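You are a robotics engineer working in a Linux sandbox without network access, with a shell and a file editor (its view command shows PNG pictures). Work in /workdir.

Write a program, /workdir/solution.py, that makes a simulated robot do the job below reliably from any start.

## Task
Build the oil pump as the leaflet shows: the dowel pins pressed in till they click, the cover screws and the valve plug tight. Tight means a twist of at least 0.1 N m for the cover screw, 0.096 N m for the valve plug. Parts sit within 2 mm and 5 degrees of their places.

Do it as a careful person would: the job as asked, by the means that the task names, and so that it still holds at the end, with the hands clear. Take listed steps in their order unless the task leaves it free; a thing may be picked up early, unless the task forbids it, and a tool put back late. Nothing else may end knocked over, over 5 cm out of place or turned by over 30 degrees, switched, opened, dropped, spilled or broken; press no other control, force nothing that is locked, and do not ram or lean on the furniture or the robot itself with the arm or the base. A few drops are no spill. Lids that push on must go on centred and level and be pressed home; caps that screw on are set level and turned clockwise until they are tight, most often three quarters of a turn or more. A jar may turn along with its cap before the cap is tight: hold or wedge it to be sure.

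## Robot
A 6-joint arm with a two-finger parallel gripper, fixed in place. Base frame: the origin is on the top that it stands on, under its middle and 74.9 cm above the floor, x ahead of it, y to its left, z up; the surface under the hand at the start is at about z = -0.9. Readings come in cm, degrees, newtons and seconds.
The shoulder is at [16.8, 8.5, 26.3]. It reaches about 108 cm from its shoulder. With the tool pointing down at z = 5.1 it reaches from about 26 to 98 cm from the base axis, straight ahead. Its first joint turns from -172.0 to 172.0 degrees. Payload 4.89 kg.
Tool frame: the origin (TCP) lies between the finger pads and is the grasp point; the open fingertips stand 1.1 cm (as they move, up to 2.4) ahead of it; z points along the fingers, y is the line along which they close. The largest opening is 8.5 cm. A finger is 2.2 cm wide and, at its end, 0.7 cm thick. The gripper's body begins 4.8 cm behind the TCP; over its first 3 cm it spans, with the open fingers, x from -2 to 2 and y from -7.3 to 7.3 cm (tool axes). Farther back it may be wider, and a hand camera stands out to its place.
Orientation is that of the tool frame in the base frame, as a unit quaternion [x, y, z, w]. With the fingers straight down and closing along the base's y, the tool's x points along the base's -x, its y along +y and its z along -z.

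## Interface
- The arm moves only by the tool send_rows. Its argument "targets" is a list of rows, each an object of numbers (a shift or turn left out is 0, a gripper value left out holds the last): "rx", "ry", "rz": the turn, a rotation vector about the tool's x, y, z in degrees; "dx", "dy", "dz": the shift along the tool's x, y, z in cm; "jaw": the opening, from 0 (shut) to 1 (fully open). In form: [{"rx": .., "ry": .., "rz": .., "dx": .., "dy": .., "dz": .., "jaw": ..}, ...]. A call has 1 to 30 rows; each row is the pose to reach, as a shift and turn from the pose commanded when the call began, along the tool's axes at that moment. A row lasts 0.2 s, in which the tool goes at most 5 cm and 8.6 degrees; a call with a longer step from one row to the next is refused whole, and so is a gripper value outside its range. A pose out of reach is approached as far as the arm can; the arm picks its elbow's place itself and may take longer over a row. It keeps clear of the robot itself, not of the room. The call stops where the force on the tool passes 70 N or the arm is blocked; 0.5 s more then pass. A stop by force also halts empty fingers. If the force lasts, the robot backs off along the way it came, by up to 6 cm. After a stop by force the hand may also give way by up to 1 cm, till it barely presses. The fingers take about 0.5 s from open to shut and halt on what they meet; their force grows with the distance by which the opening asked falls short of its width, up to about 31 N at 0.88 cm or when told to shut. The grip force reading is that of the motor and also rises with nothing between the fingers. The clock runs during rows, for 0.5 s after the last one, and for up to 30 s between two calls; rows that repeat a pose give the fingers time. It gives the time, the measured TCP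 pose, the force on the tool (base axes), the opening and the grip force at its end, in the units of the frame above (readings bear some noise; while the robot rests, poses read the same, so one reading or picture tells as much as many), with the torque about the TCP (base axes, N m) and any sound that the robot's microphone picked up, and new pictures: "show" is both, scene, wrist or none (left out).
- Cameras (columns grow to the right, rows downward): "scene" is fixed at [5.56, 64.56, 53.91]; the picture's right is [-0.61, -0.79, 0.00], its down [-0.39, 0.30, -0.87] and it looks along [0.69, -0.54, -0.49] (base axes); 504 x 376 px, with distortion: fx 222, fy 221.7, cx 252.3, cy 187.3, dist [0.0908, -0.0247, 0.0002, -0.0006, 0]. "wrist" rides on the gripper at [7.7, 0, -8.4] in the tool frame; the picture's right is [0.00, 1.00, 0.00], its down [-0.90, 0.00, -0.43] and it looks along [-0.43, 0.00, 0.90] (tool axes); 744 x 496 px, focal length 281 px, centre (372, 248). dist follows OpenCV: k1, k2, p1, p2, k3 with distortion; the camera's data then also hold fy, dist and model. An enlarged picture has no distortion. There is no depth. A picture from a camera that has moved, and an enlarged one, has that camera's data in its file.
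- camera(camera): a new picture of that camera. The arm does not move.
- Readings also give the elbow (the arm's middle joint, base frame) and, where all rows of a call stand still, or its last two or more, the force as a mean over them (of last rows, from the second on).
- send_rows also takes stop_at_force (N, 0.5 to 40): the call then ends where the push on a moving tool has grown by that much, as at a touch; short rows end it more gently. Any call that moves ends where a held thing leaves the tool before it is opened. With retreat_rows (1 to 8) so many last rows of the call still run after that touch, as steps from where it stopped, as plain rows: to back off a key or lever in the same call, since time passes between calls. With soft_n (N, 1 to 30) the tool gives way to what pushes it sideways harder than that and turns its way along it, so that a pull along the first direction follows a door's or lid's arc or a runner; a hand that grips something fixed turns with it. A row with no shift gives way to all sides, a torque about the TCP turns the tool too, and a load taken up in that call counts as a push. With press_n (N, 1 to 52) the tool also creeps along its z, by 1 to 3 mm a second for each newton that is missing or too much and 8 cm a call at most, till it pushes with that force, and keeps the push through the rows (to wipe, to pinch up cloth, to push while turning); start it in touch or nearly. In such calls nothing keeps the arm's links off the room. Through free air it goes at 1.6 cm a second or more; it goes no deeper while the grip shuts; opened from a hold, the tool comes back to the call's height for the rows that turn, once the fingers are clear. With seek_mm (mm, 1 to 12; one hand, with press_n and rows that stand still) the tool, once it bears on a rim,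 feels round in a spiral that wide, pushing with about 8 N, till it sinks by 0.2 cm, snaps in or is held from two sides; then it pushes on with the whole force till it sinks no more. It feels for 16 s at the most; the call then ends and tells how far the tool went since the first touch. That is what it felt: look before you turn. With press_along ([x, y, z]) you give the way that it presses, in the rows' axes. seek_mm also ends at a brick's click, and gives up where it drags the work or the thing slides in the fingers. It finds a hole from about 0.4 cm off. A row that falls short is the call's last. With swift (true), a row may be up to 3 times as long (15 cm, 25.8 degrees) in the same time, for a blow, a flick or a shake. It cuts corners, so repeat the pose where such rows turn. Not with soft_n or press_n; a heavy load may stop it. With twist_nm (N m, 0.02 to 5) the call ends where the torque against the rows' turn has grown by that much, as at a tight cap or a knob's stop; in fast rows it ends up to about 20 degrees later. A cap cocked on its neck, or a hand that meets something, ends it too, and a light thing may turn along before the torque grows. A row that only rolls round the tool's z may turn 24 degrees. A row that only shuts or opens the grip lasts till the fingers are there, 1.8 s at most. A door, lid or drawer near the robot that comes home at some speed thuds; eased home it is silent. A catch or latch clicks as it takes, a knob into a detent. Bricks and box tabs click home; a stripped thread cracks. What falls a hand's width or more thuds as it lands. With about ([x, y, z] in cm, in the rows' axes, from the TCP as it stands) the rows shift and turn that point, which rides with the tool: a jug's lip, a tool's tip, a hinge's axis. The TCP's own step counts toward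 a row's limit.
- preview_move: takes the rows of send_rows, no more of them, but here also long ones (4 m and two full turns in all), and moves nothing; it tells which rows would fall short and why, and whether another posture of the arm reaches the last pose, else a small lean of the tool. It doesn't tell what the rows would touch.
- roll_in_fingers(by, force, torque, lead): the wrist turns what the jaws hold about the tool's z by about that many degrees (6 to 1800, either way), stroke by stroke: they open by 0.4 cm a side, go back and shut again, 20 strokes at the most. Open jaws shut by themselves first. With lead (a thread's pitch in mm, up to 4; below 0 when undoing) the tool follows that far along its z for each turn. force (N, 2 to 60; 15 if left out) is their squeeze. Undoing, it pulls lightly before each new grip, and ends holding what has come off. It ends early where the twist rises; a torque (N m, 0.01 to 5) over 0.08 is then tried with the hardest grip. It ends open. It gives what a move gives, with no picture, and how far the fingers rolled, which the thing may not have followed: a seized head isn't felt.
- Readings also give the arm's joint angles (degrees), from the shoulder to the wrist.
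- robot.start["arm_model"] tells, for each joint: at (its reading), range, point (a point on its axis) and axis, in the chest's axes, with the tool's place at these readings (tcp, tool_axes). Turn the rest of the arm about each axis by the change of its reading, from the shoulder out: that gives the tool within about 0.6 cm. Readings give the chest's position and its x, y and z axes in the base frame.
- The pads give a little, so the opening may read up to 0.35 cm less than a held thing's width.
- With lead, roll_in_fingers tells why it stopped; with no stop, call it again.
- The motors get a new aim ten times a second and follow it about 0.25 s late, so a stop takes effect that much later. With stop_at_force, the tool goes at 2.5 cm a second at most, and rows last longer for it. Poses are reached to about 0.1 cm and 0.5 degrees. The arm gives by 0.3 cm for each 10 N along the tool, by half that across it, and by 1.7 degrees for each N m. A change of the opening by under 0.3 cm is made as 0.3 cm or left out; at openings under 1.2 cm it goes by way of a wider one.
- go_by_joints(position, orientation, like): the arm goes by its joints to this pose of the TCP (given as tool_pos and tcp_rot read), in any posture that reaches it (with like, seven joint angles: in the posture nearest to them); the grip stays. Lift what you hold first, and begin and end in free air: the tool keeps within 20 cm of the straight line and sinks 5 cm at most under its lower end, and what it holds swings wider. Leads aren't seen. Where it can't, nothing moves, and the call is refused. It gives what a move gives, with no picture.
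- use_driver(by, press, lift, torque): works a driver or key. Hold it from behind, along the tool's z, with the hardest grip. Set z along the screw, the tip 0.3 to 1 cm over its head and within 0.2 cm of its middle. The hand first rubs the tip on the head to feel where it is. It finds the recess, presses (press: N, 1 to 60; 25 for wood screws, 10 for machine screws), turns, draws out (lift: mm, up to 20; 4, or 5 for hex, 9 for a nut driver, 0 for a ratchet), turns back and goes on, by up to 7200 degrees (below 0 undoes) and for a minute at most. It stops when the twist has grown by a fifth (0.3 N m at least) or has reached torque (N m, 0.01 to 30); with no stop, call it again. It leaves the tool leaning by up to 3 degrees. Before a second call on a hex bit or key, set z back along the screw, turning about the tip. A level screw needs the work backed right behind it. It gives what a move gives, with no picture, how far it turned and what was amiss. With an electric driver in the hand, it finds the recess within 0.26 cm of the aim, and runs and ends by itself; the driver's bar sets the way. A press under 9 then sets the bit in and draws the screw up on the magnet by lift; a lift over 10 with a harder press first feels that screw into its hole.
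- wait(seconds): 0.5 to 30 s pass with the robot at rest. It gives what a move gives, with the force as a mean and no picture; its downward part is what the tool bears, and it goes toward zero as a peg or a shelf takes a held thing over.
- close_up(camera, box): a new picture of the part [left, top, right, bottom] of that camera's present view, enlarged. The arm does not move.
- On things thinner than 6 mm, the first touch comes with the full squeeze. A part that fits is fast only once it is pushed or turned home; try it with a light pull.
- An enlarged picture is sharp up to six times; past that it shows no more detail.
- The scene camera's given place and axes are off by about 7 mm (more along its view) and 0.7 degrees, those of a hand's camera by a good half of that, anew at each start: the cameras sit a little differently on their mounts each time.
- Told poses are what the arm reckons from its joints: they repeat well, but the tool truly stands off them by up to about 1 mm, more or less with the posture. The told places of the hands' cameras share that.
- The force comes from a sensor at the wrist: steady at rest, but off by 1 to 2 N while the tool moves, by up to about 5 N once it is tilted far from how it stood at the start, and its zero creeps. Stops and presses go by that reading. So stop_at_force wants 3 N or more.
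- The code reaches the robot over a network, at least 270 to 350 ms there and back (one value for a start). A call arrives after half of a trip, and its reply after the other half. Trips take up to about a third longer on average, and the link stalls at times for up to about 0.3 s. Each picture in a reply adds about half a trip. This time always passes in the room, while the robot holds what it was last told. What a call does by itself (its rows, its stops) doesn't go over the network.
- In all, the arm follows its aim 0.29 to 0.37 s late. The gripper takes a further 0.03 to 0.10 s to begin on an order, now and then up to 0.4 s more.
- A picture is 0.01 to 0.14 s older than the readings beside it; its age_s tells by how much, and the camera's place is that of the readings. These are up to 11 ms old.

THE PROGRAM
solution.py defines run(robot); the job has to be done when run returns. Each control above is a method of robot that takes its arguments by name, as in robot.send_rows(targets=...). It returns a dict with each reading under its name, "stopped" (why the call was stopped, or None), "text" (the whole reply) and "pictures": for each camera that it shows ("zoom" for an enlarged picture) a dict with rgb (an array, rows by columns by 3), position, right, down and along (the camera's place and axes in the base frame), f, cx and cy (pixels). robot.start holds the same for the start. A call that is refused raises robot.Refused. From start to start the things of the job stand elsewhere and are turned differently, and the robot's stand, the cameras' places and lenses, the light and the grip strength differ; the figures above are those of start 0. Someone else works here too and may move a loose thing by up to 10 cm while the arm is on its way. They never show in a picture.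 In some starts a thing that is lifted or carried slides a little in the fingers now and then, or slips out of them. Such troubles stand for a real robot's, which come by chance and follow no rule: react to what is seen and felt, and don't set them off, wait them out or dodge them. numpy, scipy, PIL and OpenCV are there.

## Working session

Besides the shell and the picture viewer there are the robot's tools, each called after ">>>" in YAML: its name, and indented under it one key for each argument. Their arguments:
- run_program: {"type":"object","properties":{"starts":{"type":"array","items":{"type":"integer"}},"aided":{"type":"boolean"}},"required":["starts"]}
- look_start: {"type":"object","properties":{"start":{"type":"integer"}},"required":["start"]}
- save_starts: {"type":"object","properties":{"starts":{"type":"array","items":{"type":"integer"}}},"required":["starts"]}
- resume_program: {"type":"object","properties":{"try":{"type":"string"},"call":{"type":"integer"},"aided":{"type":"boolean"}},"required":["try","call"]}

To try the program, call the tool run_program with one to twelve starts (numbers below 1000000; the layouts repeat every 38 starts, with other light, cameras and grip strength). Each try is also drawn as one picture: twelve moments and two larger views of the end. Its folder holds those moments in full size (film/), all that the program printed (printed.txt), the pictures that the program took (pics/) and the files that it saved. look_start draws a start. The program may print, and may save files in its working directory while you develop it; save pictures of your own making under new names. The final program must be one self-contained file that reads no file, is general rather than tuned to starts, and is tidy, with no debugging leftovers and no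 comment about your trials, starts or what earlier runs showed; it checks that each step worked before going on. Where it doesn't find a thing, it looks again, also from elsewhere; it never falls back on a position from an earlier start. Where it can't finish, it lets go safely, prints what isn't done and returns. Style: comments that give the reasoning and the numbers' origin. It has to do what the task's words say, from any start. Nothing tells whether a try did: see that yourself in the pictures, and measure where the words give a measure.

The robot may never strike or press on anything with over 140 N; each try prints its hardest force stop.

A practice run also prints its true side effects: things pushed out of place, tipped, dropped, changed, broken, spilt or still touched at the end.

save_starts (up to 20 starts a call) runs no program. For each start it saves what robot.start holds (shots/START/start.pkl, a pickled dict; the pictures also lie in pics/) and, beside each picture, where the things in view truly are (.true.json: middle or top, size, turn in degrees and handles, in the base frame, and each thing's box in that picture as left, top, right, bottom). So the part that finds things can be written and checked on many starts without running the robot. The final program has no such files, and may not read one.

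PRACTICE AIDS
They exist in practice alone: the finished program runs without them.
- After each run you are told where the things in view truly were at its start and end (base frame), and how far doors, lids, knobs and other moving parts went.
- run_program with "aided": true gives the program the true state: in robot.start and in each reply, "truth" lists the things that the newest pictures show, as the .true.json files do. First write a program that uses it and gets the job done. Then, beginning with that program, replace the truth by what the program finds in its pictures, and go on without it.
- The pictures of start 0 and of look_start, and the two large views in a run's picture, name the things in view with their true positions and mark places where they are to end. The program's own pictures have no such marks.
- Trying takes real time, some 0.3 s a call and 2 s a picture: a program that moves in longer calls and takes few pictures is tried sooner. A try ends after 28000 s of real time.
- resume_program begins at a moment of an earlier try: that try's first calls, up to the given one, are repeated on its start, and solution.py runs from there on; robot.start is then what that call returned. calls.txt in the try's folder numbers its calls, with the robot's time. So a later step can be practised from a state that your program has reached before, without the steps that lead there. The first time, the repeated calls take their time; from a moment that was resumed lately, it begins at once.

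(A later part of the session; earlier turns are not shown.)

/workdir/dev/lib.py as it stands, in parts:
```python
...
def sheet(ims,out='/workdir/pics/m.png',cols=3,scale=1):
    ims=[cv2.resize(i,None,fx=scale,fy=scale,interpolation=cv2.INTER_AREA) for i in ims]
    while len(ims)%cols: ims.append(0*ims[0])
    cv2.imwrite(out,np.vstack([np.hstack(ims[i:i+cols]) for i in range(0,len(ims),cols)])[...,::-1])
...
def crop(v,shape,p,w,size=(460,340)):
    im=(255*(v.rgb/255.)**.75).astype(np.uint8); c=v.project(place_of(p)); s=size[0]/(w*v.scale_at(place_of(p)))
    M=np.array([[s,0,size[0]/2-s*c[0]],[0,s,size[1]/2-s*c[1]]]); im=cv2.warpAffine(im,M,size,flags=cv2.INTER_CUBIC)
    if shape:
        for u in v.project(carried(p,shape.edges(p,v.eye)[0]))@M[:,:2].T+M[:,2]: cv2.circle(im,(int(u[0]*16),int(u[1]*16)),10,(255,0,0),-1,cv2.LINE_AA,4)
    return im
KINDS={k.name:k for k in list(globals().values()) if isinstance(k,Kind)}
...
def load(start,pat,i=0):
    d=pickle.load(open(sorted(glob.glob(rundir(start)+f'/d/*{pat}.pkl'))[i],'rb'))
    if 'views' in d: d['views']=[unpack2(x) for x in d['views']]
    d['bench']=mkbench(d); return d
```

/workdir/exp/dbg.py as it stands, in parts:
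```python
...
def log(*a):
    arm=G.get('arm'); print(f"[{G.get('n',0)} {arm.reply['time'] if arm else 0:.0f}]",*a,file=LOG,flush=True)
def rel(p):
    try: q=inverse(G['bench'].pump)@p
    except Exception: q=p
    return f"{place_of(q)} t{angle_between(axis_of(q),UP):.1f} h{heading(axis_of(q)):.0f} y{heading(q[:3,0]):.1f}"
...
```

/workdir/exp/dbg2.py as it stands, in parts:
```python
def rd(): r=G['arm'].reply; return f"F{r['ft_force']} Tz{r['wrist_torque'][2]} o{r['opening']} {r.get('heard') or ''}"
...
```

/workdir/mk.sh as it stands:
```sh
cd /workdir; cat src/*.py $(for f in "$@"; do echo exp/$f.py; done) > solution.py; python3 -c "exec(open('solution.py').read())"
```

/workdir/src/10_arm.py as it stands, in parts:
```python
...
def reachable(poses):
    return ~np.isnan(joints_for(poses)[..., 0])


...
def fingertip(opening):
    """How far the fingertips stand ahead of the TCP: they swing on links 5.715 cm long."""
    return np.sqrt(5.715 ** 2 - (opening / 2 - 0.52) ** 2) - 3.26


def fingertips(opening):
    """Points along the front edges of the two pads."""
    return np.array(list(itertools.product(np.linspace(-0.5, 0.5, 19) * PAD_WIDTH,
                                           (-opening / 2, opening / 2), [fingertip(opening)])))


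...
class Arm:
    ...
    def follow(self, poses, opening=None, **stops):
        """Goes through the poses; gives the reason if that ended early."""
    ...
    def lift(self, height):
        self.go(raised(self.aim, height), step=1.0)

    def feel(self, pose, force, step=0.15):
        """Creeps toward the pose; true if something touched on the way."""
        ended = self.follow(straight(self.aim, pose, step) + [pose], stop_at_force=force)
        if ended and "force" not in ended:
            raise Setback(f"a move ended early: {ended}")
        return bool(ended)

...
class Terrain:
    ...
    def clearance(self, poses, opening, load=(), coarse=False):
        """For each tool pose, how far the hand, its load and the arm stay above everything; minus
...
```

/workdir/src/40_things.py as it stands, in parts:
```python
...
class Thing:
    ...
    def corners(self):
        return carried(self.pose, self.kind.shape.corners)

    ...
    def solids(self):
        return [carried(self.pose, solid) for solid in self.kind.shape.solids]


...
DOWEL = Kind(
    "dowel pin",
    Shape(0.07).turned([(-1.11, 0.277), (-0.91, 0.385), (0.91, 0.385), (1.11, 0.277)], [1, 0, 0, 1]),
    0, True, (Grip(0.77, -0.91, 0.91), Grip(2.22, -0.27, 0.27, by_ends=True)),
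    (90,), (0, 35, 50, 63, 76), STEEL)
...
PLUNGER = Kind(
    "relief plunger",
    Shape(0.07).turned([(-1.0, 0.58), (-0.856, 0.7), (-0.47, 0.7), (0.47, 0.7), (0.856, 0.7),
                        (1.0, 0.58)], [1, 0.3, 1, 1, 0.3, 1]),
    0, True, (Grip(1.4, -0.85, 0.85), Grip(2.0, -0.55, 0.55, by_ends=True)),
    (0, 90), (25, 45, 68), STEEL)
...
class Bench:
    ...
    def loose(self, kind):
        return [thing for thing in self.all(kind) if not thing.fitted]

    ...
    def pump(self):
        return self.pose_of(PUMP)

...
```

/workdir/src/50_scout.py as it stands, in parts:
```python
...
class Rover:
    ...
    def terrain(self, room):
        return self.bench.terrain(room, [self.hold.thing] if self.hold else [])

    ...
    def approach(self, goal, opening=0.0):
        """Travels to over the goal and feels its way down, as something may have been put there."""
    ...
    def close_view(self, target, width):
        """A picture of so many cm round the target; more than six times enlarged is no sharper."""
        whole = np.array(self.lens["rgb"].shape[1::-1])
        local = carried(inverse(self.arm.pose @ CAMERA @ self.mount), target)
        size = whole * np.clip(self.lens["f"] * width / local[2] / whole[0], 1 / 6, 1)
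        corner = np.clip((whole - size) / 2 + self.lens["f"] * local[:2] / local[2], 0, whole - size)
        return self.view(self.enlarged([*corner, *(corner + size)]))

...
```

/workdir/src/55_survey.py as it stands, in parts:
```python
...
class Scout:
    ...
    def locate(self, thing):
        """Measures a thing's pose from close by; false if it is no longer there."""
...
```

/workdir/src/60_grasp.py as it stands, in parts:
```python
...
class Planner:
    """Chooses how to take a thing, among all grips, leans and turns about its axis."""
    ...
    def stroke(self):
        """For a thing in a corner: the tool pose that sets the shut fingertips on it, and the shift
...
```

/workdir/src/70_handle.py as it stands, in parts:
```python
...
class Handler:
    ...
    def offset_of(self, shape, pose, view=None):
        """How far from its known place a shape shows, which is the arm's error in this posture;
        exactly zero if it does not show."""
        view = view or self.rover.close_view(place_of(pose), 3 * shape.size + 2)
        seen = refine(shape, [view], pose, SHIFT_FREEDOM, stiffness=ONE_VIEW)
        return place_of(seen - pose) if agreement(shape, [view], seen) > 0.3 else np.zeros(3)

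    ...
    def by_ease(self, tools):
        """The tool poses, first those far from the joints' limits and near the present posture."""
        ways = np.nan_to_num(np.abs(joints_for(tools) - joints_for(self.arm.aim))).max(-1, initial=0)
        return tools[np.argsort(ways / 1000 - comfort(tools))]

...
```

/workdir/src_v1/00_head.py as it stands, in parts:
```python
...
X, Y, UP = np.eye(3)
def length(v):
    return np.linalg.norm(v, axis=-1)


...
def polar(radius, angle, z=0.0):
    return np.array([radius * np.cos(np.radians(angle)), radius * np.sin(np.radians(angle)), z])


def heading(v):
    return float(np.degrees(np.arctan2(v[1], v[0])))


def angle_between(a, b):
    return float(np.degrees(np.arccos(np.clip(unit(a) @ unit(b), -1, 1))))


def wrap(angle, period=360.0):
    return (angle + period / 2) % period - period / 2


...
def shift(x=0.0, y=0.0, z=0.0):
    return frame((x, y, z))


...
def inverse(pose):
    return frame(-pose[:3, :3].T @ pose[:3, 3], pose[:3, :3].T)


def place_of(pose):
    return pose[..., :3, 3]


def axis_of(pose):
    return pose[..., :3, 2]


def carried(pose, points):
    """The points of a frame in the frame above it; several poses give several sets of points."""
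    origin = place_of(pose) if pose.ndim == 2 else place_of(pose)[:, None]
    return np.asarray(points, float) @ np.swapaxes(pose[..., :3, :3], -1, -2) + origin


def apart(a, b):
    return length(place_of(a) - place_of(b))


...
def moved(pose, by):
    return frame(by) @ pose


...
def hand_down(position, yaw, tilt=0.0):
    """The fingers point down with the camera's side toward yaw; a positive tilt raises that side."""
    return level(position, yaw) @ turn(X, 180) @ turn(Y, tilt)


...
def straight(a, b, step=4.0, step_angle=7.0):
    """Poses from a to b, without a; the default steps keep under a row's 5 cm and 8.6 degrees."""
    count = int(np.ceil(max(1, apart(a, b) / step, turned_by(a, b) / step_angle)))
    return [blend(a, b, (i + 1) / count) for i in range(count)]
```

```bash
cd /workdir; grep -E "examine" runs/035_start13/log.txt | head -14 | cut -c1-170; echo; grep -E "examine" runs/035_start37/log.txt | head -14| cut -c1-170; echo; grep -E "stroke|locate" runs/035_start37/log.txt | head -30| cut -c1-170
```

```text
[108 141]  examine [26.2 13.2 -4.9] [(0.85, 'valve plug')] [26.18 13.13 -4.97] t0.2 h-53 y-158.6
[117 156]  examine [-26.9  13.8  -5.9] [(0.74, 'cover')] [-26.92  13.81  -5.94] t0.1 h-52 y-20.9
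[126 167]  examine [-24.2  -2.7  -2. ] [(0.85, 'outer rotor')] [-24.18  -2.63  -1.97] t0.1 h60 y-117.3
[135 177]  examine [-6.8 -1.7 -4.7] [(0.81, 'dowel pin')] [-6.84 -1.81 -4.81] t89.4 h-166 y-166.0
[144 187]  examine [-11.8  10.2  -3. ] [(0.71, 'inner rotor')] [-11.8   10.23  -3.05] t0.6 h-4 y-173.2
[153 198]  examine [ -1.4 -10.9  -5.6] [(0.6, 'dowel pin')] [ -1.41 -10.83  -5.71] t82.0 h-174 y-172.6
[162 210]  examine [13.4 -0.8 -5.4] [(0.49, 'relief spring'), (0.38, 'relief spring')] [13.33 -0.79 -5.43] t88.4 h-0 y-0.5
[171 220]  examine [ 4.9  2.2 -4.2] [(0.86, 'relief plunger')] [ 4.89  2.23 -4.23] t0.3 h-145 y-176.5
[180 231]  examine [ 0.3  0.  -0.6] [(0.03, 'cover screw'), (0.03, 'cover screw')] NOTHING
[189 241]  examine [ 1.8 11.7 -5.6] [(0.7, 'cover screw')] [ 1.77 11.66 -5.61] t80.0 h26 y23.5
[198 252]  examine [ 10.2 -17.8  -5.6] [(0.72, 'cover screw')] [ 10.14 -17.93  -5.63] t80.5 h-41 y-36.2
[207 263]  examine [-14.3   3.9  -5.6] [(0.0, 'cover screw'), (0.0, 'cover screw')] NOTHING
[216 273]  examine [ 7.7 -3.7 -4.5] [(0.02, 'cover screw'), (0.02, 'cover screw')] NOTHING
[233 278]  examine [ 49.3 -14.3   5.6] [(0.02, 'cover screw'), (0.0, 'cover screw')] NOTHING

[108 154]  examine [27.  14.2 -5. ] [(0.86, 'relief spring')] [26.99 14.27 -4.96] t0.5 h-46 y-90.6
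[117 165]  examine [29.1  8.6 -5. ] [(0.84, 'valve plug')] [29.11  8.65 -4.97] t0.4 h7 y-74.6
[126 180]  examine [-24.4   1.2  -1.9] [(0.81, 'outer rotor')] [-24.39   1.15  -1.97] t0.2 h26 y-57.1
[135 192]  examine [-6.8 18.2 -5.9] [(0.74, 'cover')] [-6.74 18.23 -5.96] t0.0 h-138 y8.7
[144 204]  examine [39.1 -4.2 -5.7] [(0.87, 'dowel pin')] [39.08 -4.1  -5.58] t89.9 h42 y29.9
[153 216]  examine [ 0.3 -0.  -0.5] [(0.22, 'dowel pin'), (0.23, 'dowel pin')] NOTHING
[162 227]  examine [ 6.8  1.9 -4.8] [(0.5, 'dowel pin'), (0.66, 'dowel pin')] [ 6.91  1.88 -4.82] t87.2 h25 y38.0
[171 240]  examine [-1.3 -4.1 -4.2] [(0.82, 'relief plunger')] [-1.24 -4.03 -4.22] t0.2 h-126 y-90.6
[180 251]  examine [ 30.4 -10.6  -5.7] [(0.71, 'cover screw')] [ 30.39 -10.53  -5.62] t81.2 h-167 y-171.0
[189 264]  examine [ 7.5 -3.6 -4.9] [(0.0, 'cover screw'), (0.0, 'cover screw')] NOTHING
[198 277]  examine [-1.7 -9.5 -4.8] [(0.65, 'inner rotor')] [-1.62 -9.51 -4.83] t90.1 h-52 y-177.9
[207 289]  examine [ 27.1 -21.7  -5.4] [(0.72, 'cover screw')] [ 27.57 -21.88  -5.66] t80.3 h-110 y-110.7
[216 300]  examine [ 5.2  7.2 -5.4] [(0.16, 'cover screw'), (0.64, 'cover screw')] [ 4.74  6.88 -5.2 ] t54.3 h-139 y-140.7

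[225 312]  locate outer rotor True 0.84 [-24.4    1.16  -1.96] t0.2 h84 y159.0 moved 0.02
[260 362]  locate inner rotor True 0.64 [-1.61 -9.5  -4.85] t89.5 h128 y101.7 moved 0.02
[298 425]  locate dowel pin True 0.71 [ 6.9   1.89 -4.82] t88.8 h25 y53.2 moved 0.01
[299 425]  stroke [ 7.17  3.36 -2.15] t164.0 h-101 y79.4 [0.11 0.59 0.  ]
[315 452]  locate dowel pin True 0.76 [ 6.89  1.97 -4.84] t90.0 h25 y3.8 moved 0.23
[316 452]  stroke [ 7.16  3.43 -2.18] t164.0 h-101 y79.4 [0.11 0.59 0.  ]
[332 479]  locate dowel pin True 0.73 [ 6.89  2.01 -4.8 ] t89.8 h-155 y125.6 moved 0.26
[333 479]  stroke [ 7.46  3.52 -2.2 ] t156.0 h-111 y69.4 [0.42 1.12 0.  ]
[349 508]  locate dowel pin True 0.79 [ 6.9   2.   -4.82] t90.0 h24 y-142.6 moved 0.61
[350 508]  stroke [ 7.47  3.51 -2.2 ] t156.0 h-111 y69.4 [0.42 1.12 0.  ]
[366 536]  locate dowel pin True 0.75 [ 6.91  2.03 -4.82] t88.5 h-158 y-163.4 moved 0.57
[367 536]  stroke [ 7.47  3.52 -2.2 ] t156.0 h-111 y69.4 [0.42 1.12 0.  ]
[383 565]  locate dowel pin True 0.77 [ 6.92  2.   -4.84] t89.8 h23 y102.7 moved 0.62
[384 565]  stroke [ 7.48  3.51 -2.2 ] t156.0 h-111 y69.4 [0.42 1.12 0.  ]
[400 594]  locate dowel pin True 0.76 [ 6.92  2.03 -4.85] t90.0 h-157 y114.3 moved 0.57
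[401 594]  stroke [ 7.49  3.54 -2.21] t156.0 h-111 y69.4 [0.42 1.12 0.  ]
[417 622]  locate dowel pin True 0.79 [ 6.94  2.02 -4.83] t89.9 h-157 y-152.3 moved 0.60
[418 622]  stroke [ 7.51  3.53 -2.21] t156.0 h-111 y69.4 [0.42 1.12 0.  ]
[434 650]  locate dowel pin True 0.77 [ 6.94  2.03 -4.84] t89.9 h-157 y139.6 moved 0.59
[435 650]  stroke [ 7.5   3.54 -2.21] t156.0 h-111 y69.4 [0.42 1.12 0.  ]
[451 679]  locate dowel pin True 0.76 [ 6.93  2.03 -4.86] t90.9 h23 y-158.8 moved 0.61
[452 679]  stroke [ 7.49  3.53 -2.2 ] t156.0 h-111 y69.4 [0.42 1.12 0.  ]
[469 709]  locate dowel pin True 0.79 [ 6.93  2.02 -4.84] t90.1 h23 y-173.0 moved 0.61
[470 709]  stroke [ 7.5   3.53 -2.21] t156.0 h-111 y69.4 [0.42 1.12 0.  ]
[486 738]  locate dowel pin True 0.74 [ 6.95  2.05 -4.83] t89.9 h-159 y-105.3 moved 0.57
[487 738]  stroke [ 7.52  3.56 -2.21] t156.0 h-111 y69.4 [0.42 1.12 0.  ]
[503 766]  locate dowel pin True 0.76 [ 6.95  2.06 -4.82] t89.9 h22 y20.7 moved 0.60
[504 766]  stroke [ 7.51  3.56 -2.21] t156.0 h-111 y69.4 [0.42 1.12 0.  ]
[520 795]  locate dowel pin True 0.74 [ 6.95  2.06 -4.85] t89.9 h21 y22.3 moved 0.60
[521 795]  stroke [ 7.52  3.56 -2.21] t156.0 h-111 y69.4 [0.42 1.12 0.  ]
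```

```bash
cd /workdir; cat > dev/v1.py <<'E'
exec(open('/workdir/dev/lib.py').read())
ims=[]
for run,pat in [a.split(':') for a in sys.argv[2:]]:
    d=load(run,pat); k=KINDS[d['kind']]
    for v in d['views']: ims.append(crop(v,k.shape,d['pose'],float(sys.argv[1])))
sheet(ims)
E
ls runs/035_start13/d | grep -E "^10[0-9][0-9]"; python3 dev/v1.py 8 035_start37:0298_locate 035_start13:1035_locate
```

```text
1008_seat.pkl
1017_seat.pkl
1026_seat.pkl
1026_step.pkl
1035_locate.pkl
1041_hover.pkl
1053_locate.pkl
1058_hover.pkl
1070_locate.pkl
1075_hover.pkl
1087_locate.pkl
1092_hover.pkl
```

View /workdir/pics/m.png

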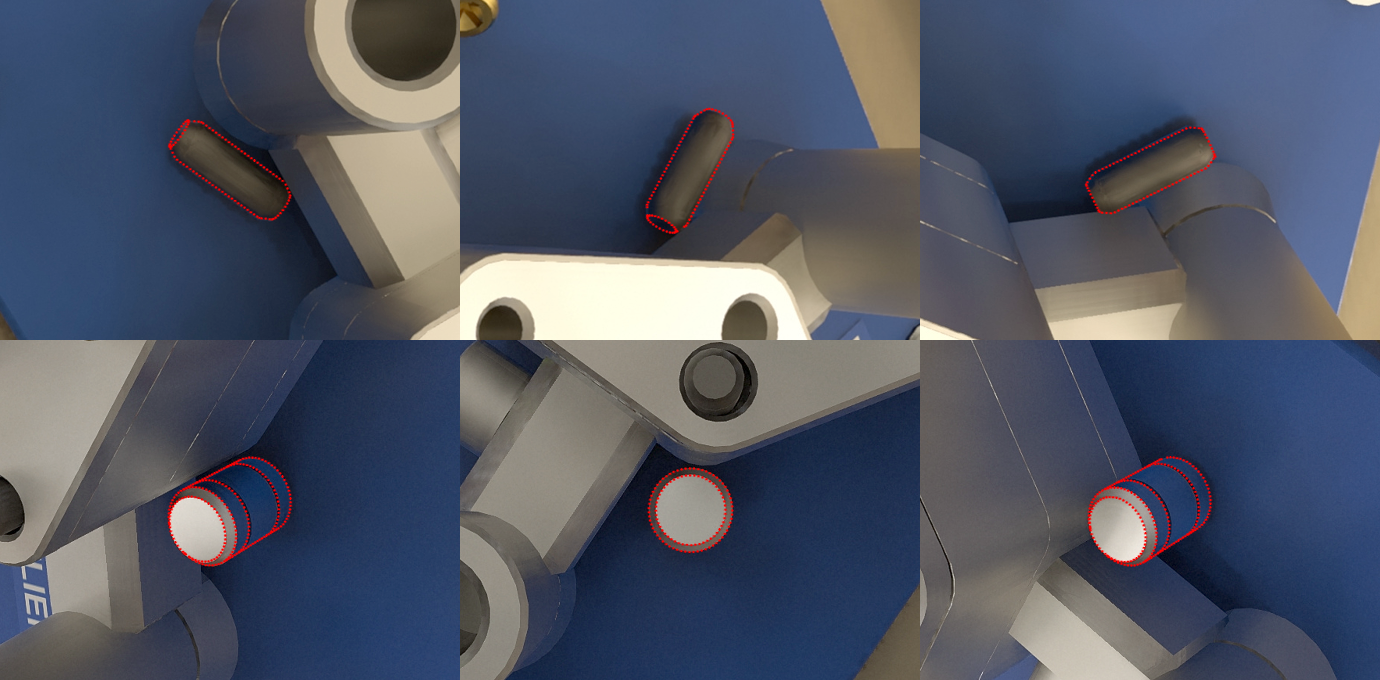

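```bash
cd /workdir; grep -E "^ *(30[0-9]|33[4-9]) " runs/035_start37/calls.txt | cut -c1-260; sed -n 300,308p runs/035_start37/calls.txt | cut -c1-300; grep "feel" runs/035_start37/log.txt | head -20 | cut -c1-150; sed -n 196,215p runs/035_start13/log.txt | cut -c1-150
```

```text
300 428.2 s preview_move
301 430.2 s send_rows
302 434.1 s send_rows
303 434.4 s close_up
304 437.0 s send_rows
305 440.0 s send_rows
306 441.7 s send_rows
307 442.2 s preview_move
308 444.2 s send_rows
309 444.6 s close_up
334 481.9 s preview_move
335 485.1 s send_rows
336 489.0 s send_rows
337 489.3 s close_up
338 491.9 s send_rows
339 496.1 s send_rows
300 428.2 s preview_move
301 430.2 s send_rows
302 434.1 s send_rows
303 434.4 s close_up
304 437.0 s send_rows
305 440.0 s send_rows
306 441.7 s send_rows
307 442.2 s preview_move
308 444.2 s send_rows
[240 338]    feel False [ 0.   -0.02 -0.02] F[-0.4, 0.5, -1.2] Tz0.03 o5.0 
[278 399]    feel False [ 0.02 -0.07 -0.07] F[0.5, -0.2, -0.4] Tz-0.01 o1.16 
[1026 2006] STEP the relief plunger
[1035 2017]  locate relief plunger True 0.92 [ 4.88  2.25 -4.22] t0.5 h-108 y-176.5 moved 0.02
[1037 2017]  stroke [ 5.4   4.   -1.11] t156.0 h-106 y-106.5 [0.34 1.15 0.  ]
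[1041 2029]    hover [0.   0.   0.01] 0.91
[1053 2048]  locate relief plunger True 0.86 [ 4.75  2.05 -4.21] t0.7 h171 y-176.5 moved 0.84
[1054 2048]  stroke [ 5.35  4.06 -1.22] t156.0 h-106 y73.5 [0.17 0.58 0.  ]
[1058 2057]    hover [-0.03 -0.04 -0.01] 0.82
[1070 2074]  locate relief plunger True 0.90 [ 4.82  2.07 -4.19] t0.1 h-138 y-176.5 moved 0.27
[1071 2074]  stroke [ 5.41  4.08 -1.23] t156.0 h-106 y73.5 [0.17 0.58 0.  ]
[1075 2083]    hover [-0.01 -0.06 -0.01] 0.83
[1087 2100]  locate relief plunger True 0.88 [ 4.79  1.95 -4.23] t0.4 h150 y-176.5 moved 0.42
[1088 2100]  stroke [ 5.39  3.96 -1.24] t156.0 h-106 y73.5 [0.17 0.58 0.  ]
[1092 2108]    hover [-0.01 -0.03  0.02] 0.76
[1104 2126]  locate relief plunger True 0.89 [ 4.84  1.95 -4.22] t0.2 h-117 y-176.5 moved 0.30
[1105 2126]  stroke [ 5.44  3.96 -1.23] t156.0 h-106 y73.5 [0.17 0.58 0.  ]
[1109 2134]    hover [-0.04 -0.01  0.02] 0.78
[1121 2151]  locate relief plunger True 0.89 [ 4.91  1.9  -4.2 ] t0.5 h77 y-176.5 moved 0.33
[1122 2151]  stroke [ 5.51  3.91 -1.23] t156.0 h-106 y73.5 [0.17 0.58 0.  ]
[1126 2160]    hover [-0.03 -0.04 -0.01] 0.74
[1138 2177]  locate relief plunger True 0.89 [ 4.91  1.87 -4.22] t0.7 h-161 y-176.5 moved 0.33
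```

```bash
cd /workdir; cat > exp/x1.py <<'E'
def trial(s,kind,n=4):
    arm=s.arm; H=s.handler
    th=min(s.bench.loose(kind),key=lambda t:apart(t.pose,s.bench.pump))
    for i in range(n):
        s.scout.locate(th)
        st=Planner(s.rover,th).stroke()
        if not st: log('no stroke'); break
        tool,way=st; lean=angle_between(axis_of(tool),-UP)
        log(' stroke',rel(tool),way@s.bench.pump[:3,:3])
        s.rover.approach(moved(tool,5*UP)); log('free',rd())
        tool=moved(tool,H.offset_of(th.shape,th.pose))
        arm.feel(moved(tool,0.4*UP),4,.3); log('near',rd())
        t=arm.feel(moved(tool,-0.5*UP),3,.1); log('touch',t,place_of(arm.pose-tool),rd())
        s.rover.close_view(place_of(th.pose),8)
        p=moved(tool,(place_of(arm.pose-tool)[2]-0.12)*UP)
        arm.follow([p]*2); log('press',place_of(arm.pose-tool),rd())
        w=way-UP*length(way)*np.tan(np.radians(lean/2))*(kind is DOWEL)
        for k in (1,2,3):
            arm.follow(straight(arm.aim,moved(p,w*k/3),.1)); log('drag',place_of(arm.pose-tool),rd())
            s.rover.close_view(place_of(th.pose),8)
        arm.lift(3)
    s.scout.locate(th)
import builtins; builtins.trial=trial
E
printf 'runs/035_start37/d/0289_step.pkl\nexec(open("/workdir/exp/x1.py").read())\nS=[("x",lambda:trial(s,DOWEL))]\n' | sed 's#^runs#/workdir/runs#' > resume.txt; bash mk.sh dbg dbg2
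```

```text
(no output)
```

>>> resume_program:
  try: "035_start37"
  call: 289

```text
start 37: the program ran to its end; ended at 570 s after 111 calls; force stops 0; side effects: none; picture: runs/036_start37/film.png
truly, at the start (base frame, cm): outer rotor middle [44.6, -77.7, 3.6], turned 106.0 degrees; inner rotor middle [55.0, -54.9, 0.8], turned -52.0 degrees; pump cover middle [26.8, -60.6, 1.0], turned 99.0 degrees; relief spring middle [30.9, -26.5, 0.6], turned 176.0 degrees; dowel pin middle [43.5, -46.4, 0.8], turned 26.0 degrees; cover screw middle [55.7, -22.8, 0.0], turned 11.0 degrees; cover screw middle [38.6, -48.6, 0.4], turned 130.0 degrees; cover screw middle [67.1, -25.5, 0.0], turned 103.0 degrees; valve plug middle [36.5, -24.3, 0.6], turned -44.0 degrees; stubby screwdriver middle [30.3, -35.6, 5.2], turned -175.0 degrees; screwdriver stand middle [30.7, -35.5, 1.7], turned 90.0 degrees; leaflet middle [7.3, -63.4, 12.8], turned 80.0 degrees; screw block middle [46.2, -28.0, 0.4], turned 91.0 degrees
truly, at the end (base frame, cm): outer rotor middle [45.5, -53.3, 4.3], turned 90.0 degrees; inner rotor middle [45.5, -53.0, 4.2], turned 91.0 degrees; relief spring middle [30.9, -26.5, 0.6], turned 176.0 degrees; dowel pin middle [43.4, -46.4, 0.7], turned -157.0 degrees; dowel pin middle [49.2, -14.2, 0.0], turned 46.0 degrees; cover screw middle [55.7, -22.8, 0.0], turned 11.0 degrees; cover screw middle [38.6, -48.6, 0.4], turned 130.0 degrees; valve plug middle [36.5, -24.3, 0.6], turned -44.0 degrees; stubby screwdriver middle [30.3, -35.6, 5.2], turned -175.0 degrees; screwdriver stand middle [30.7, -35.5, 1.7], turned 90.0 degrees; rotor block middle [44.9, -73.9, 1.0], turned 86.0 degrees; screw block middle [46.2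, -28.0, 0.4], turned 91.0 degrees; leaflet middle [7.3, -63.4, 12.8], turned 80.0 degrees
The pump is built.
```

```bash
cd /workdir; cut -c1-150 runs/036_start37/log.txt; ls runs/036_start37/pics/*.png | head -20 | tr '\n' ' '
```

```text
[289 413] STEP x
[298 426]  locate dowel pin True 0.69 [ 6.89  1.88 -4.84] t89.8 h25 y97.3 moved 0.03
[299 426]  stroke [ 7.16  3.35 -2.18] t164.0 h-101 y79.4 [0.11 0.59 0.  ]
[302 432] free F[-0.4, 1.4, 1.2] Tz-0.04 o0.0 
[303 432]    hover [-0.    0.03  0.04] 0.74
[304 438] near F[-0.6, 1.0, 0.7] Tz-0.02 o0.0 
[305 440]    feel True [-0.03 -0.    0.38] F[-0.3, 0.4, 1.2] Tz0.0 o0.0 
[305 440] touch True [-0.03 -0.   -0.12] F[-0.3, 0.4, 1.2] Tz0.0 o0.0 
[307 442] press [-0.04 -0.03 -0.13] F[-0.9, 0.8, 3.3] Tz0.02 o0.0 
[308 443] drag [-0.14 -0.02 -0.13] F[0.7, 0.3, 3.2] Tz-0.05 o0.0 
[310 446] drag [-0.43  0.1  -0.24] F[-1.1, 1.5, 3.5] Tz-0.04 o0.0 
[312 448] drag [-0.53  0.06 -0.24] F[-0.7, 0.4, 3.4] Tz-0.04 o0.0 
[323 459]  locate dowel pin True 0.79 [ 6.89  2.01 -4.81] t90.3 h25 y-146.5 moved 0.13
[324 459]  stroke [ 7.45  3.51 -2.2 ] t156.0 h-111 y69.4 [0.42 1.12 0.  ]
[327 467] free F[0.3, 1.7, 0.7] Tz-0.09 o0.0 
[328 467]    hover [-0.01  0.01  0.02] 0.81
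[329 472] near F[-0.1, 1.2, 0.5] Tz-0.08 o0.0 
[330 474]    feel True [-0.03  0.03  0.34] F[-1.6, 3.1, 4.0] Tz-0.03 o0.0 
[330 474] touch True [-0.03  0.03 -0.16] F[-1.6, 3.1, 4.0] Tz-0.03 o0.0 
[332 476] press [-0.02 -0.08 -0.17] F[-1.0, 1.8, 2.4] Tz-0.07 o0.0 
[333 478] drag [-0.34  0.05 -0.34] F[-0.3, 1.2, 1.2] Tz-0.08 o0.0 
[335 481] drag [-0.67  0.21 -0.42] F[0.1, 1.7, 0.3] Tz-0.1 o0.0 
[337 483] drag [-1.05  0.3  -0.43] F[2.2, 1.0, 3.4] Tz-0.09 o0.0 
[348 496]  locate dowel pin True 0.74 [ 6.9   1.97 -4.84] t89.8 h24 y10.4 moved 0.05
[349 496]  stroke [ 7.18  3.43 -2.18] t164.0 h-101 y79.4 [0.11 0.59 0.  ]
[352 503] free F[-0.6, 1.1, 0.5] Tz-0.03 o0.0 
[353 503]    hover [-0.01  0.01  0.01] 0.84
[354 508] near F[-0.6, 1.4, 0.6] Tz-0.06 o0.0 
[355 510]    feel True [-0.01 -0.01  0.4 ] F[0.8, 1.3, 1.3] Tz-0.04 o0.0 
[355 510] touch True [-0.01 -0.01 -0.1 ] F[0.8, 1.3, 1.3] Tz-0.04 o0.0 
[357 512] press [-0.02 -0.01 -0.1 ] F[-0.6, 1.6, 3.2] Tz-0.02 o0.0 
[358 514] drag [-0.13  0.02 -0.14] F[-0.2, -0.9, 2.5] Tz-0.01 o0.0 
[360 516] drag [-0.38  0.05 -0.21] F[-0.3, 1.1, 2.9] Tz-0.03 o0.0 
[362 518] drag [-0.55  0.13 -0.28] F[0.0, 0.2, 2.7] Tz-0.02 o0.0 
[373 530]  locate dowel pin True 0.72 [ 6.93  2.   -4.82] t90.2 h23 y-138.6 moved 0.05
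[374 530]  stroke [ 7.5  3.5 -2.2] t156.0 h-111 y69.4 [0.42 1.12 0.  ]
[377 538] free F[-0.1, 1.7, 1.3] Tz-0.09 o0.0 
[378 538]    hover [-0.02  0.02  0.  ] 0.83
[379 543] near F[-0.1, 1.8, 0.3] Tz-0.08 o0.0 
[380 545]    feel True [-0.05 -0.03  0.39] F[-0.4, 0.6, 2.0] Tz-0.02 o0.0 
[380 545] touch True [-0.05 -0.03 -0.11] F[-0.4, 0.6, 2.0] Tz-0.02 o0.0 
[382 547] press [-0.01  0.01 -0.14] F[-1.7, 1.3, 4.7] Tz-0.06 o0.0 
[383 549] drag [-0.37  0.13 -0.3 ] F[-0.5, 1.0, 1.5] Tz-0.05 o0.0 
[385 552] drag [-0.71  0.29 -0.41] F[0.4, 1.4, 1.9] Tz-0.1 o0.0 
[387 554] drag [-1.04  0.42 -0.4 ] F[2.2, 0.8, 3.2] Tz-0.1 o0.0 
[398 567]  locate dowel pin True 0.75 [ 6.96  2.   -4.86] t90.0 h22 y-86.4 moved 0.05
[399 570] END cpu 6 MB 227
runs/036_start37/pics/327_zoom.png runs/036_start37/pics/328_wrist.png runs/036_start37/pics/331_zoom.png runs/036_start37/pics/335_zoom.png runs/036_start37/pics/338_zoom.png runs/036_start37/pics/343_zoom.png runs/036_start37/pics/346_zoom.png runs/036_start37/pics/350_zoom.png runs/036_start37/pics/352_zoom.png runs/036_start37/pics/354_zoom.png runs/036_start37/pics/358_zoom.png runs/036_start37/pics/361_zoom.png runs/036_start37/pics/364_zoom.png runs/036_start37/pics/370_zoom.png runs/036_start37/pics/373_zoom.png runs/036_start37/pics/376_zoom.png runs/036_start37/pics/378_zoom.png runs/036_start37/pics/380_zoom.png runs/036_start37/pics/384_zoom.png runs/036_start37/pics/388_zoom.png 
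```

```bash
cd /workdir; cat > dev/v2.py <<'E'
exec(open('/workdir/dev/lib.py').read())
fs=sorted(glob.glob(f'/workdir/runs/{sys.argv[1]}/pics/*_zoom.png'),key=lambda f:int(os.path.basename(f).split('_')[0]))
sheet([(255*(cv2.imread(fs[int(i)])[...,::-1]/255.)**.75).astype(np.uint8) for i in sys.argv[2:]],scale=.6)
E
ls runs/036_start37/pics/*.png | wc -l; python3 dev/v2.py 036_start37 12 13 14 15 16 17
```

```text
37
```

View /workdir/pics/m.png

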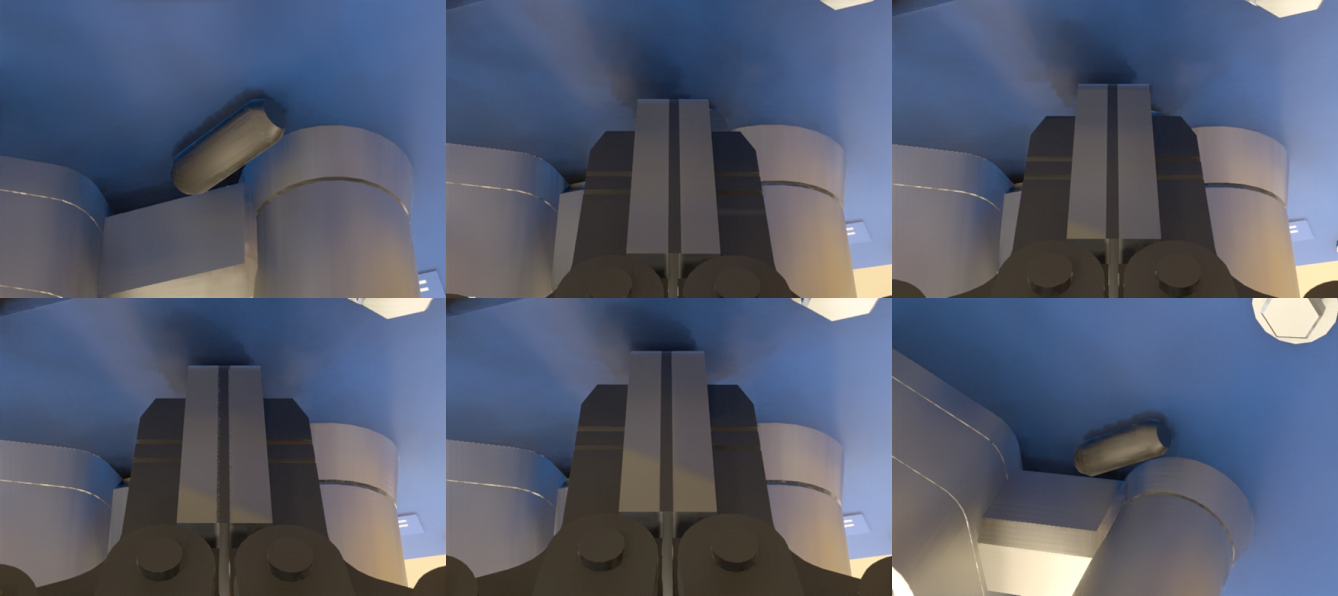

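```bash
cd /workdir; grep -E "stroke|locate|SETB" runs/035_start37/log.txt | sed -n 44,68p | cut -c1-130; python3 dev/v1.py 10 035_start37:0791_locate
```

```text
[630 984] SETBACK the dowel pin cannot be taken the right way round
[640 996]  locate dowel pin True 0.68 [ 6.97  2.09 -4.8 ] t90.2 h22 y-155.0 moved 0.60
[641 996]  stroke [ 7.53  3.59 -2.21] t156.0 h-111 y69.4 [0.42 1.12 0.  ]
[657 1024]  locate dowel pin True 0.78 [ 6.99  2.07 -4.85] t90.2 h21 y-164.1 moved 0.62
[658 1024]  stroke [ 7.26  3.53 -2.2 ] t164.0 h-101 y79.4 [0.11 0.59 0.  ]
[674 1051]  locate dowel pin True 0.79 [ 6.82  2.73 -4.81] t89.9 h20 y19.7 moved 0.44
[675 1051]  stroke [ 6.97  3.53 -2.  ] t164.0 h-101 y79.4 [0.37 1.97 0.  ]
[691 1081]  locate dowel pin True 0.76 [ 6.78  3.15 -4.76] t89.8 h19 y19.3 moved 0.61
[692 1081]  stroke [ 6.93  3.94 -2.01] t164.0 h-101 y79.4 [0.37 1.97 0.  ]
[708 1111]  locate dowel pin True 0.80 [ 6.8   3.13 -4.84] t90.5 h18 y-161.0 moved 1.02
[709 1111]  stroke [ 6.95  3.92 -2.01] t164.0 h-101 y79.4 [0.37 1.97 0.  ]
[725 1141]  locate dowel pin True 0.82 [ 6.83  3.13 -4.83] t90.2 h19 y-160.9 moved 1.00
[726 1141]  stroke [ 6.83  3.93 -2.05] t164.0 h-91 y89.4 [0.02 2.   0.  ]
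[742 1171]  locate dowel pin True 0.72 [ 6.76  3.31 -4.83] t90.3 h19 y-160.6 moved 0.82
[743 1171]  stroke [ 6.91  4.09 -2.04] t172.0 h-101 y79.4 [0.22 1.18 0.  ]
[759 1200]  locate dowel pin True 0.72 [ 6.82  3.34 -4.82] t90.4 h18 y-160.4 moved 0.56
[760 1200]  stroke [ 6.83  4.14 -2.06] t172.0 h-91 y89.4 [0.01 1.2  0.  ]
[776 1228]  locate dowel pin True 0.60 [ 6.72  3.81 -4.77] t96.1 h13 y-168.5 moved 0.18
[777 1228]  stroke [ 7.02  4.6  -1.83] t180.0 h-21 y69.4 [0.11 0.28 0.  ]
[781 1237] SETBACK the dowel pin is no longer seen in its place
[791 1250]  locate dowel pin True 0.82 [ 6.74  3.75 -4.82] t89.4 h19 y18.6 moved 0.08
[792 1250]  stroke [ 6.99  4.4  -2.  ] t180.0 h-21 y69.4 [0.21 0.56 0.  ]
[796 1260] SETBACK the dowel pin is no longer seen in its place
[806 1273]  locate dowel pin True 0.76 [ 6.73  3.75 -4.83] t90.4 h18 y-162.1 moved 0.02
[807 1273]  stroke [ 6.98  4.41 -2.01] t180.0 h-21 y69.4 [0.21 0.56 0.  ]
```

View /workdir/pics/m.png

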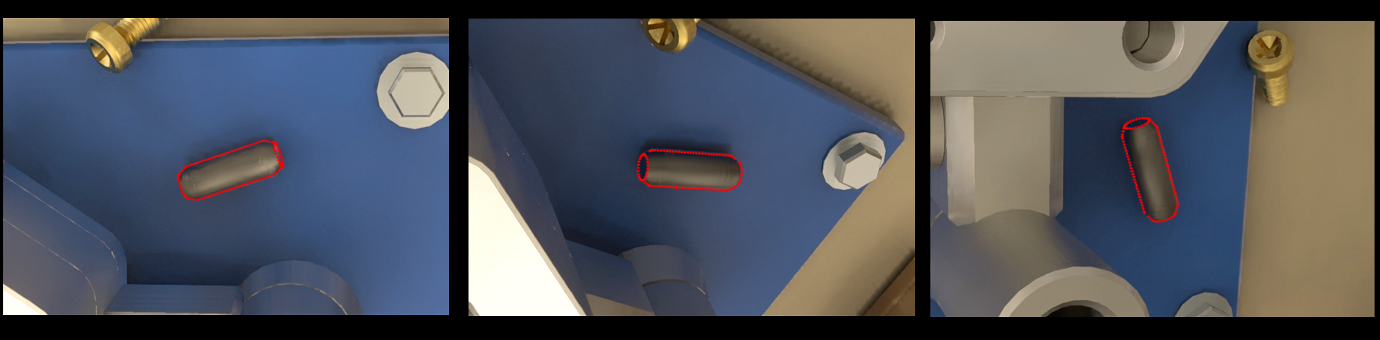

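```bash
cd /workdir; cat > exp/x1.py <<'E'
def drag(s,th,hd,dist,lean,over,lean_hd=None,force=5):
    arm=s.arm; H=s.handler
    way=polar(1,hd); lw=polar(1,hd if lean_hd is None else lean_hd)
    c=th.corners(); mid=c.mean(0); T=[]
    for side in (1,-1):
        tool=hand_down(mid,heading(side*lw),-side*lean)@shift(side*(1.1-over))
        q=carried(inverse(tool),np.vstack([a+(b-a)*np.linspace(0,1,12)[:,None,None] for so in th.solids() for a,b in [(so[:len(so)//2],so[len(so)//2:])]]).reshape(-1,3))
        q=q[(abs(q[:,0])<1.1)&(abs(q[:,1])<.7)]
        T.append(tool@shift(z=q[:,2].min()-fingertip(0)))
    T=np.array(T); cl=s.bench.terrain(0.1,[th]).clearance(T,0)
    if cl.max()<0.1: log('no room',cl); return
    tool=H.by_ease(T[cl>.1])[0]
    s.rover.approach(moved(tool,1*UP)); bias=arm.reply['ft_force'][2]
    t=arm.feel(moved(tool,-0.4*UP),3,.15); z0=place_of(arm.pose-tool)[2]
    arm.follow([arm.aim]*3+straight(arm.aim,moved(arm.aim,dist*way),.15),press_n=force+bias,press_along=(-UP@tool[:3,:3]).tolist())
    z1=place_of(arm.pose-tool)[2]; F=np.array(arm.reply['ft_force'])
    arm.lift(3); p=th.pose; th.pose=moved(p,way*dist/2); ok=s.scout.locate(th); m=place_of(th.pose-p)
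    log(f'DRAG {th.kind.name} dist{dist} lean{lean} over{over} skew{wrap(hd-heading(axis_of(p)),180):.0f} lean_hd{lean_hd and round(lean_hd-hd)} z{z0:.2f},{z1:.2f} F{F@way:.1f},{F[2]-bias:.1f} ->',ok,f'along {m@way:.2f} aside {m@np.cross(UP,way):.2f} tilt {angle_between(axis_of(th.pose),UP):.0f} turn {wrap(heading(axis_of(th.pose))-heading(axis_of(p)),180):.0f}')
def trial(s):
    d=max(s.bench.loose(DOWEL),key=lambda t:apart(t.pose,s.bench.pump)); s.scout.locate(d)
    ax=lambda t:heading(axis_of(t.pose))%180
    for a,dist,lean,over,lh in (0,2,0,1.1,None),(180,2,16,1.1,None),(0,2,12,.7,90),(90,1.5,0,1.1,None),(-90,1.5,8,1.1,None),(90,1.5,16,1.1,None),(-90,1.5,24,1.1,None):
        with suppress(Setback): drag(s,d,ax(d)+a,dist,lean,over,lh and ax(d)+a+lh)
    p=s.bench.loose(PLUNGER)[0]; out=heading(-s.bench.pump[:3,1])
    for dist,lean,over in (0.8,16,.7),(0.8,8,.7),(0.5,24,.7):
        with suppress(Setback): drag(s,p,out,dist,lean,over)
    d=min(s.bench.loose(DOWEL),key=lambda t:apart(t.pose,s.bench.pump)); x=heading(s.bench.pump[:3,0])
    for lean,over,lh in (16,.4,79),(24,.5,55),(24,.7,40):
        with suppress(Setback): drag(s,d,x+32,1.5,lean,over,x+lh)
E
printf '/workdir/runs/035_start37/d/0289_step.pkl\nexec(open("/workdir/exp/x1.py").read())\nS=[("x",lambda:trial(s))]\n' > resume.txt
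```

```text
(no output)
```

>>> resume_program:
  try: "035_start37"
  call: 289

```text
start 37: the program ran to its end; ended at 739 s after 176 calls; force stops 0; side effects: none; picture: runs/037_start37/film.png
truly, at the start (base frame, cm): outer rotor middle [44.6, -77.7, 3.6], turned 106.0 degrees; inner rotor middle [55.0, -54.9, 0.8], turned -52.0 degrees; pump cover middle [26.8, -60.6, 1.0], turned 99.0 degrees; relief spring middle [30.9, -26.5, 0.6], turned 176.0 degrees; dowel pin middle [43.5, -46.4, 0.8], turned 26.0 degrees; cover screw middle [55.7, -22.8, 0.0], turned 11.0 degrees; cover screw middle [38.6, -48.6, 0.4], turned 130.0 degrees; cover screw middle [67.1, -25.5, 0.0], turned 103.0 degrees; valve plug middle [36.5, -24.3, 0.6], turned -44.0 degrees; stubby screwdriver middle [30.3, -35.6, 5.2], turned -175.0 degrees; screwdriver stand middle [30.7, -35.5, 1.7], turned 90.0 degrees; leaflet middle [7.3, -63.4, 12.8], turned 80.0 degrees; screw block middle [46.2, -28.0, 0.4], turned 91.0 degrees
truly, at the end (base frame, cm): outer rotor middle [45.5, -53.3, 4.3], turned 90.0 degrees; inner rotor middle [45.5, -53.0, 4.2], turned 91.0 degrees; pump cover middle [26.8, -60.6, 1.0], turned 99.0 degrees; dowel pin middle [43.3, -46.2, 0.7], turned -161.0 degrees; dowel pin middle [59.6, -14.2, 0.0], turned -147.0 degrees; cover screw middle [55.7, -22.8, 0.0], turned 11.0 degrees; cover screw middle [38.6, -48.6, 0.4], turned 130.0 degrees; cover screw middle [67.1, -25.5, 0.0], turned 103.0 degrees; screwdriver stand middle [30.7, -35.5, 1.7], turned 90.0 degrees; screw block middle [46.2, -28.0, 0.4], turned 91.0 degrees; rotor block middle [44.9, -73.9, 1.0], turned 86.0 degrees; leaflet middle [7.3, -63.4, 12.8],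 turned 80.0 degrees
The pump is built.
```

```bash
cd /workdir; grep -vE "feel|locate" runs/037_start37/log.txt | cut -c1-180; grep locate runs/037_start37/log.txt | tail -3
```

```text
[289 413] STEP x
[313 454] DRAG dowel pin dist2 lean0 over1.1 skew0 lean_hdNone z-0.09,-0.11 F-0.7,5.6 -> True along 0.19 aside 0.06 tilt 90 turn 1
[328 483] DRAG dowel pin dist2 lean16 over1.1 skew0 lean_hdNone z-0.07,-0.60 F0.6,2.3 -> True along 0.21 aside -0.00 tilt 91 turn -1
[343 512] DRAG dowel pin dist2 lean12 over0.7 skew0 lean_hd90 z-0.10,-0.21 F1.7,2.3 -> True along 0.58 aside 0.03 tilt 90 turn -9
[358 538] DRAG dowel pin dist1.5 lean0 over1.1 skew-90 lean_hdNone z-0.10,-0.08 F0.6,5.9 -> True along 0.55 aside -0.02 tilt 90 turn 0
[373 566] DRAG dowel pin dist1.5 lean8 over1.1 skew-90 lean_hdNone z-0.41,-0.69 F-4.4,6.5 -> False along 0.75 aside -0.00 tilt 90 turn 0
[388 594] DRAG dowel pin dist1.5 lean16 over1.1 skew-90 lean_hdNone z-0.43,-0.52 F-3.6,5.4 -> False along 0.75 aside -0.00 tilt 90 turn 0
[403 623] DRAG dowel pin dist1.5 lean24 over1.1 skew-90 lean_hdNone z-0.34,-0.34 F-3.6,3.4 -> False along 0.75 aside -0.00 tilt 90 turn 0
[418 649] DRAG relief plunger dist0.8 lean16 over0.7 skew36 lean_hdNone z-0.08,-0.17 F-0.5,4.0 -> True along 0.01 aside 0.01 tilt 1 turn 46
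[418 649] no room [-3.08 -3.08]
[433 675] DRAG relief plunger dist0.5 lean24 over0.7 skew-10 lean_hdNone z-0.10,-0.31 F0.3,3.0 -> True along -0.02 aside 0.00 tilt 1 turn 88
[448 706] DRAG dowel pin dist1.5 lean16 over0.4 skew7 lean_hd47 z-0.17,-0.37 F1.3,2.8 -> True along 0.20 aside 0.17 tilt 90 turn -6
[463 736] DRAG dowel pin dist1.5 lean24 over0.5 skew13 lean_hd23 z-0.08,-0.33 F-2.0,4.8 -> True along 0.11 aside -0.01 tilt 91 turn -1
[463 736] no room [-4.29 -4.29]
[464 739] END cpu 7 MB 165
[433 675]  locate relief plunger True 0.80 [-1.23 -4.01 -4.23] t0.7 h-172 y-90.6 moved 0.27
[448 706]  locate dowel pin True 0.72 [ 6.99  2.14 -4.84] t90.3 h19 y-160.7 moved 0.57
[463 736]  locate dowel pin True 0.74 [ 7.09  2.18 -4.82] t91.3 h18 y-160.8 moved 0.64
```

```bash
cd /workdir; cat > dev/g1.py <<'E'
exec(open('/workdir/dev/lib.py').read())
rng=np.random.default_rng(0)
def test(run,pat,N=60000,skew=14):
    d=load(run,pat); b=d['bench']; k=KINDS[d['kind']]; th=min(b.loose(k),key=lambda t:apart(t.pose,d['pose'])); th.pose=d['pose']
    print(run,pat,k.name,place_of(inverse(b.pump)@th.pose))
    Ts=[(r,b.terrain(r,[th])) for r in (0,.1,.2,.3,.5)]
    for g in k.grips:
        lean=rng.uniform(-180,180,N); spin=rng.uniform(0,360,N); bx=rng.uniform(-1.1,1.1,N); bz=rng.uniform(0.0,1.0,N)
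        sk=rng.uniform(-skew,skew,(N,3))*(1,0,1); sk=sk*np.minimum(1,skew/(length(sk)+1e-9))[:,None]
        R=Rotation.from_euler('y',lean[:,None],degrees=True)*Rotation.from_euler('x',180,degrees=True)
        if g.by_ends: R=Rotation.from_euler('x',90,degrees=True)*Rotation.from_euler('z',180*(spin>180)[:,None],degrees=True)*R; z=0*bx
        else: R=Rotation.from_euler('z',spin[:,None],degrees=True)*R; z=rng.uniform(g.low+.1,g.high-.1,N); sk*=0
        R=(R*Rotation.from_rotvec(sk,degrees=True)).as_matrix()
        T=np.tile(np.eye(4),(N,1,1)); T[:,:3,:3]=R; T[:,:3,3]=z[:,None]*UP+np.einsum('nij,nj->ni',R,np.c_[bx,0*bx,bz-fingertip(g.width)])
        T=th.pose@T; inside=np.minimum(1.1-abs(bx),bz); ok=np.flatnonzero((axis_of(T)[:,2]<-.3)&reachable(T))
        for r,t in Ts:
            ok=ok[t.clearance(T[ok],max(1.3,g.width+.4),[fingertips(g.width)],True)>.03]
            ok=ok[t.clearance(T[ok],max(1.3,g.width+.4),[fingertips(g.width)])>.03]
            if len(ok):
                i=ok[inside[ok].argmax()]; q=inverse(b.pump)@T[i]
                print('  w',g.width,'room',r,len(ok),f'inside {inside[i]:.2f} skew',sk[i],f'tilt {angle_between(axis_of(q),-UP):.0f} toward {heading(-axis_of(q)):.0f} y',q[:3,1],'minskew',length(sk[ok]).min().round(0))
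test('035_start37','0298_locate'); test('035_start37','0674_locate'); test('035_start37','0791_locate'); test('035_start13','1035_locate'); test('035_start13','1138_locate')
E
time python3 dev/g1.py
```

```text
035_start37 0298_locate dowel pin [ 6.9   1.89 -4.82]
035_start37 0674_locate dowel pin [ 6.82  2.73 -4.81]
035_start37 0791_locate dowel pin [ 6.74  3.75 -4.82]
035_start13 1035_locate relief plunger [ 4.88  2.25 -4.22]
035_start13 1138_locate relief plunger [ 4.91  1.87 -4.22]
real	0m3.436s
user	0m3.367s
sys	0m0.231s
```

```bash
cd /workdir; sed -i 's/^        for r,t in Ts:/        c=Ts[0][1].clearance(T[ok],max(1.3,g.width+.4),[fingertips(g.width)],True); print(len(ok),np.sort(c)[-5:])\n        for r,t in Ts:/' dev/g1.py; python3 dev/g1.py
```

```text
035_start37 0298_locate dowel pin [ 6.9   1.89 -4.82]
13782 [-1.76 -1.62 -1.55 -1.53 -1.39]
24194 [-0.68 -0.65 -0.63 -0.54 -0.4 ]
035_start37 0674_locate dowel pin [ 6.82  2.73 -4.81]
13983 [-0.33 -0.31 -0.31 -0.27 -0.19]
24055 [-0.21 -0.12 -0.04  0.14  0.2 ]
035_start37 0791_locate dowel pin [ 6.74  3.75 -4.82]
14019 [0.07 0.1  0.11 0.12 0.26]
24060 [0.17 0.18 0.2  0.22 0.25]
035_start13 1035_locate relief plunger [ 4.88  2.25 -4.22]
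21625 [-0.19 -0.15 -0.11 -0.05  0.  ]
0 []
035_start13 1138_locate relief plunger [ 4.91  1.87 -4.22]
21619 [-1.55 -1.55 -1.52 -1.49 -1.4 ]
0 []
```

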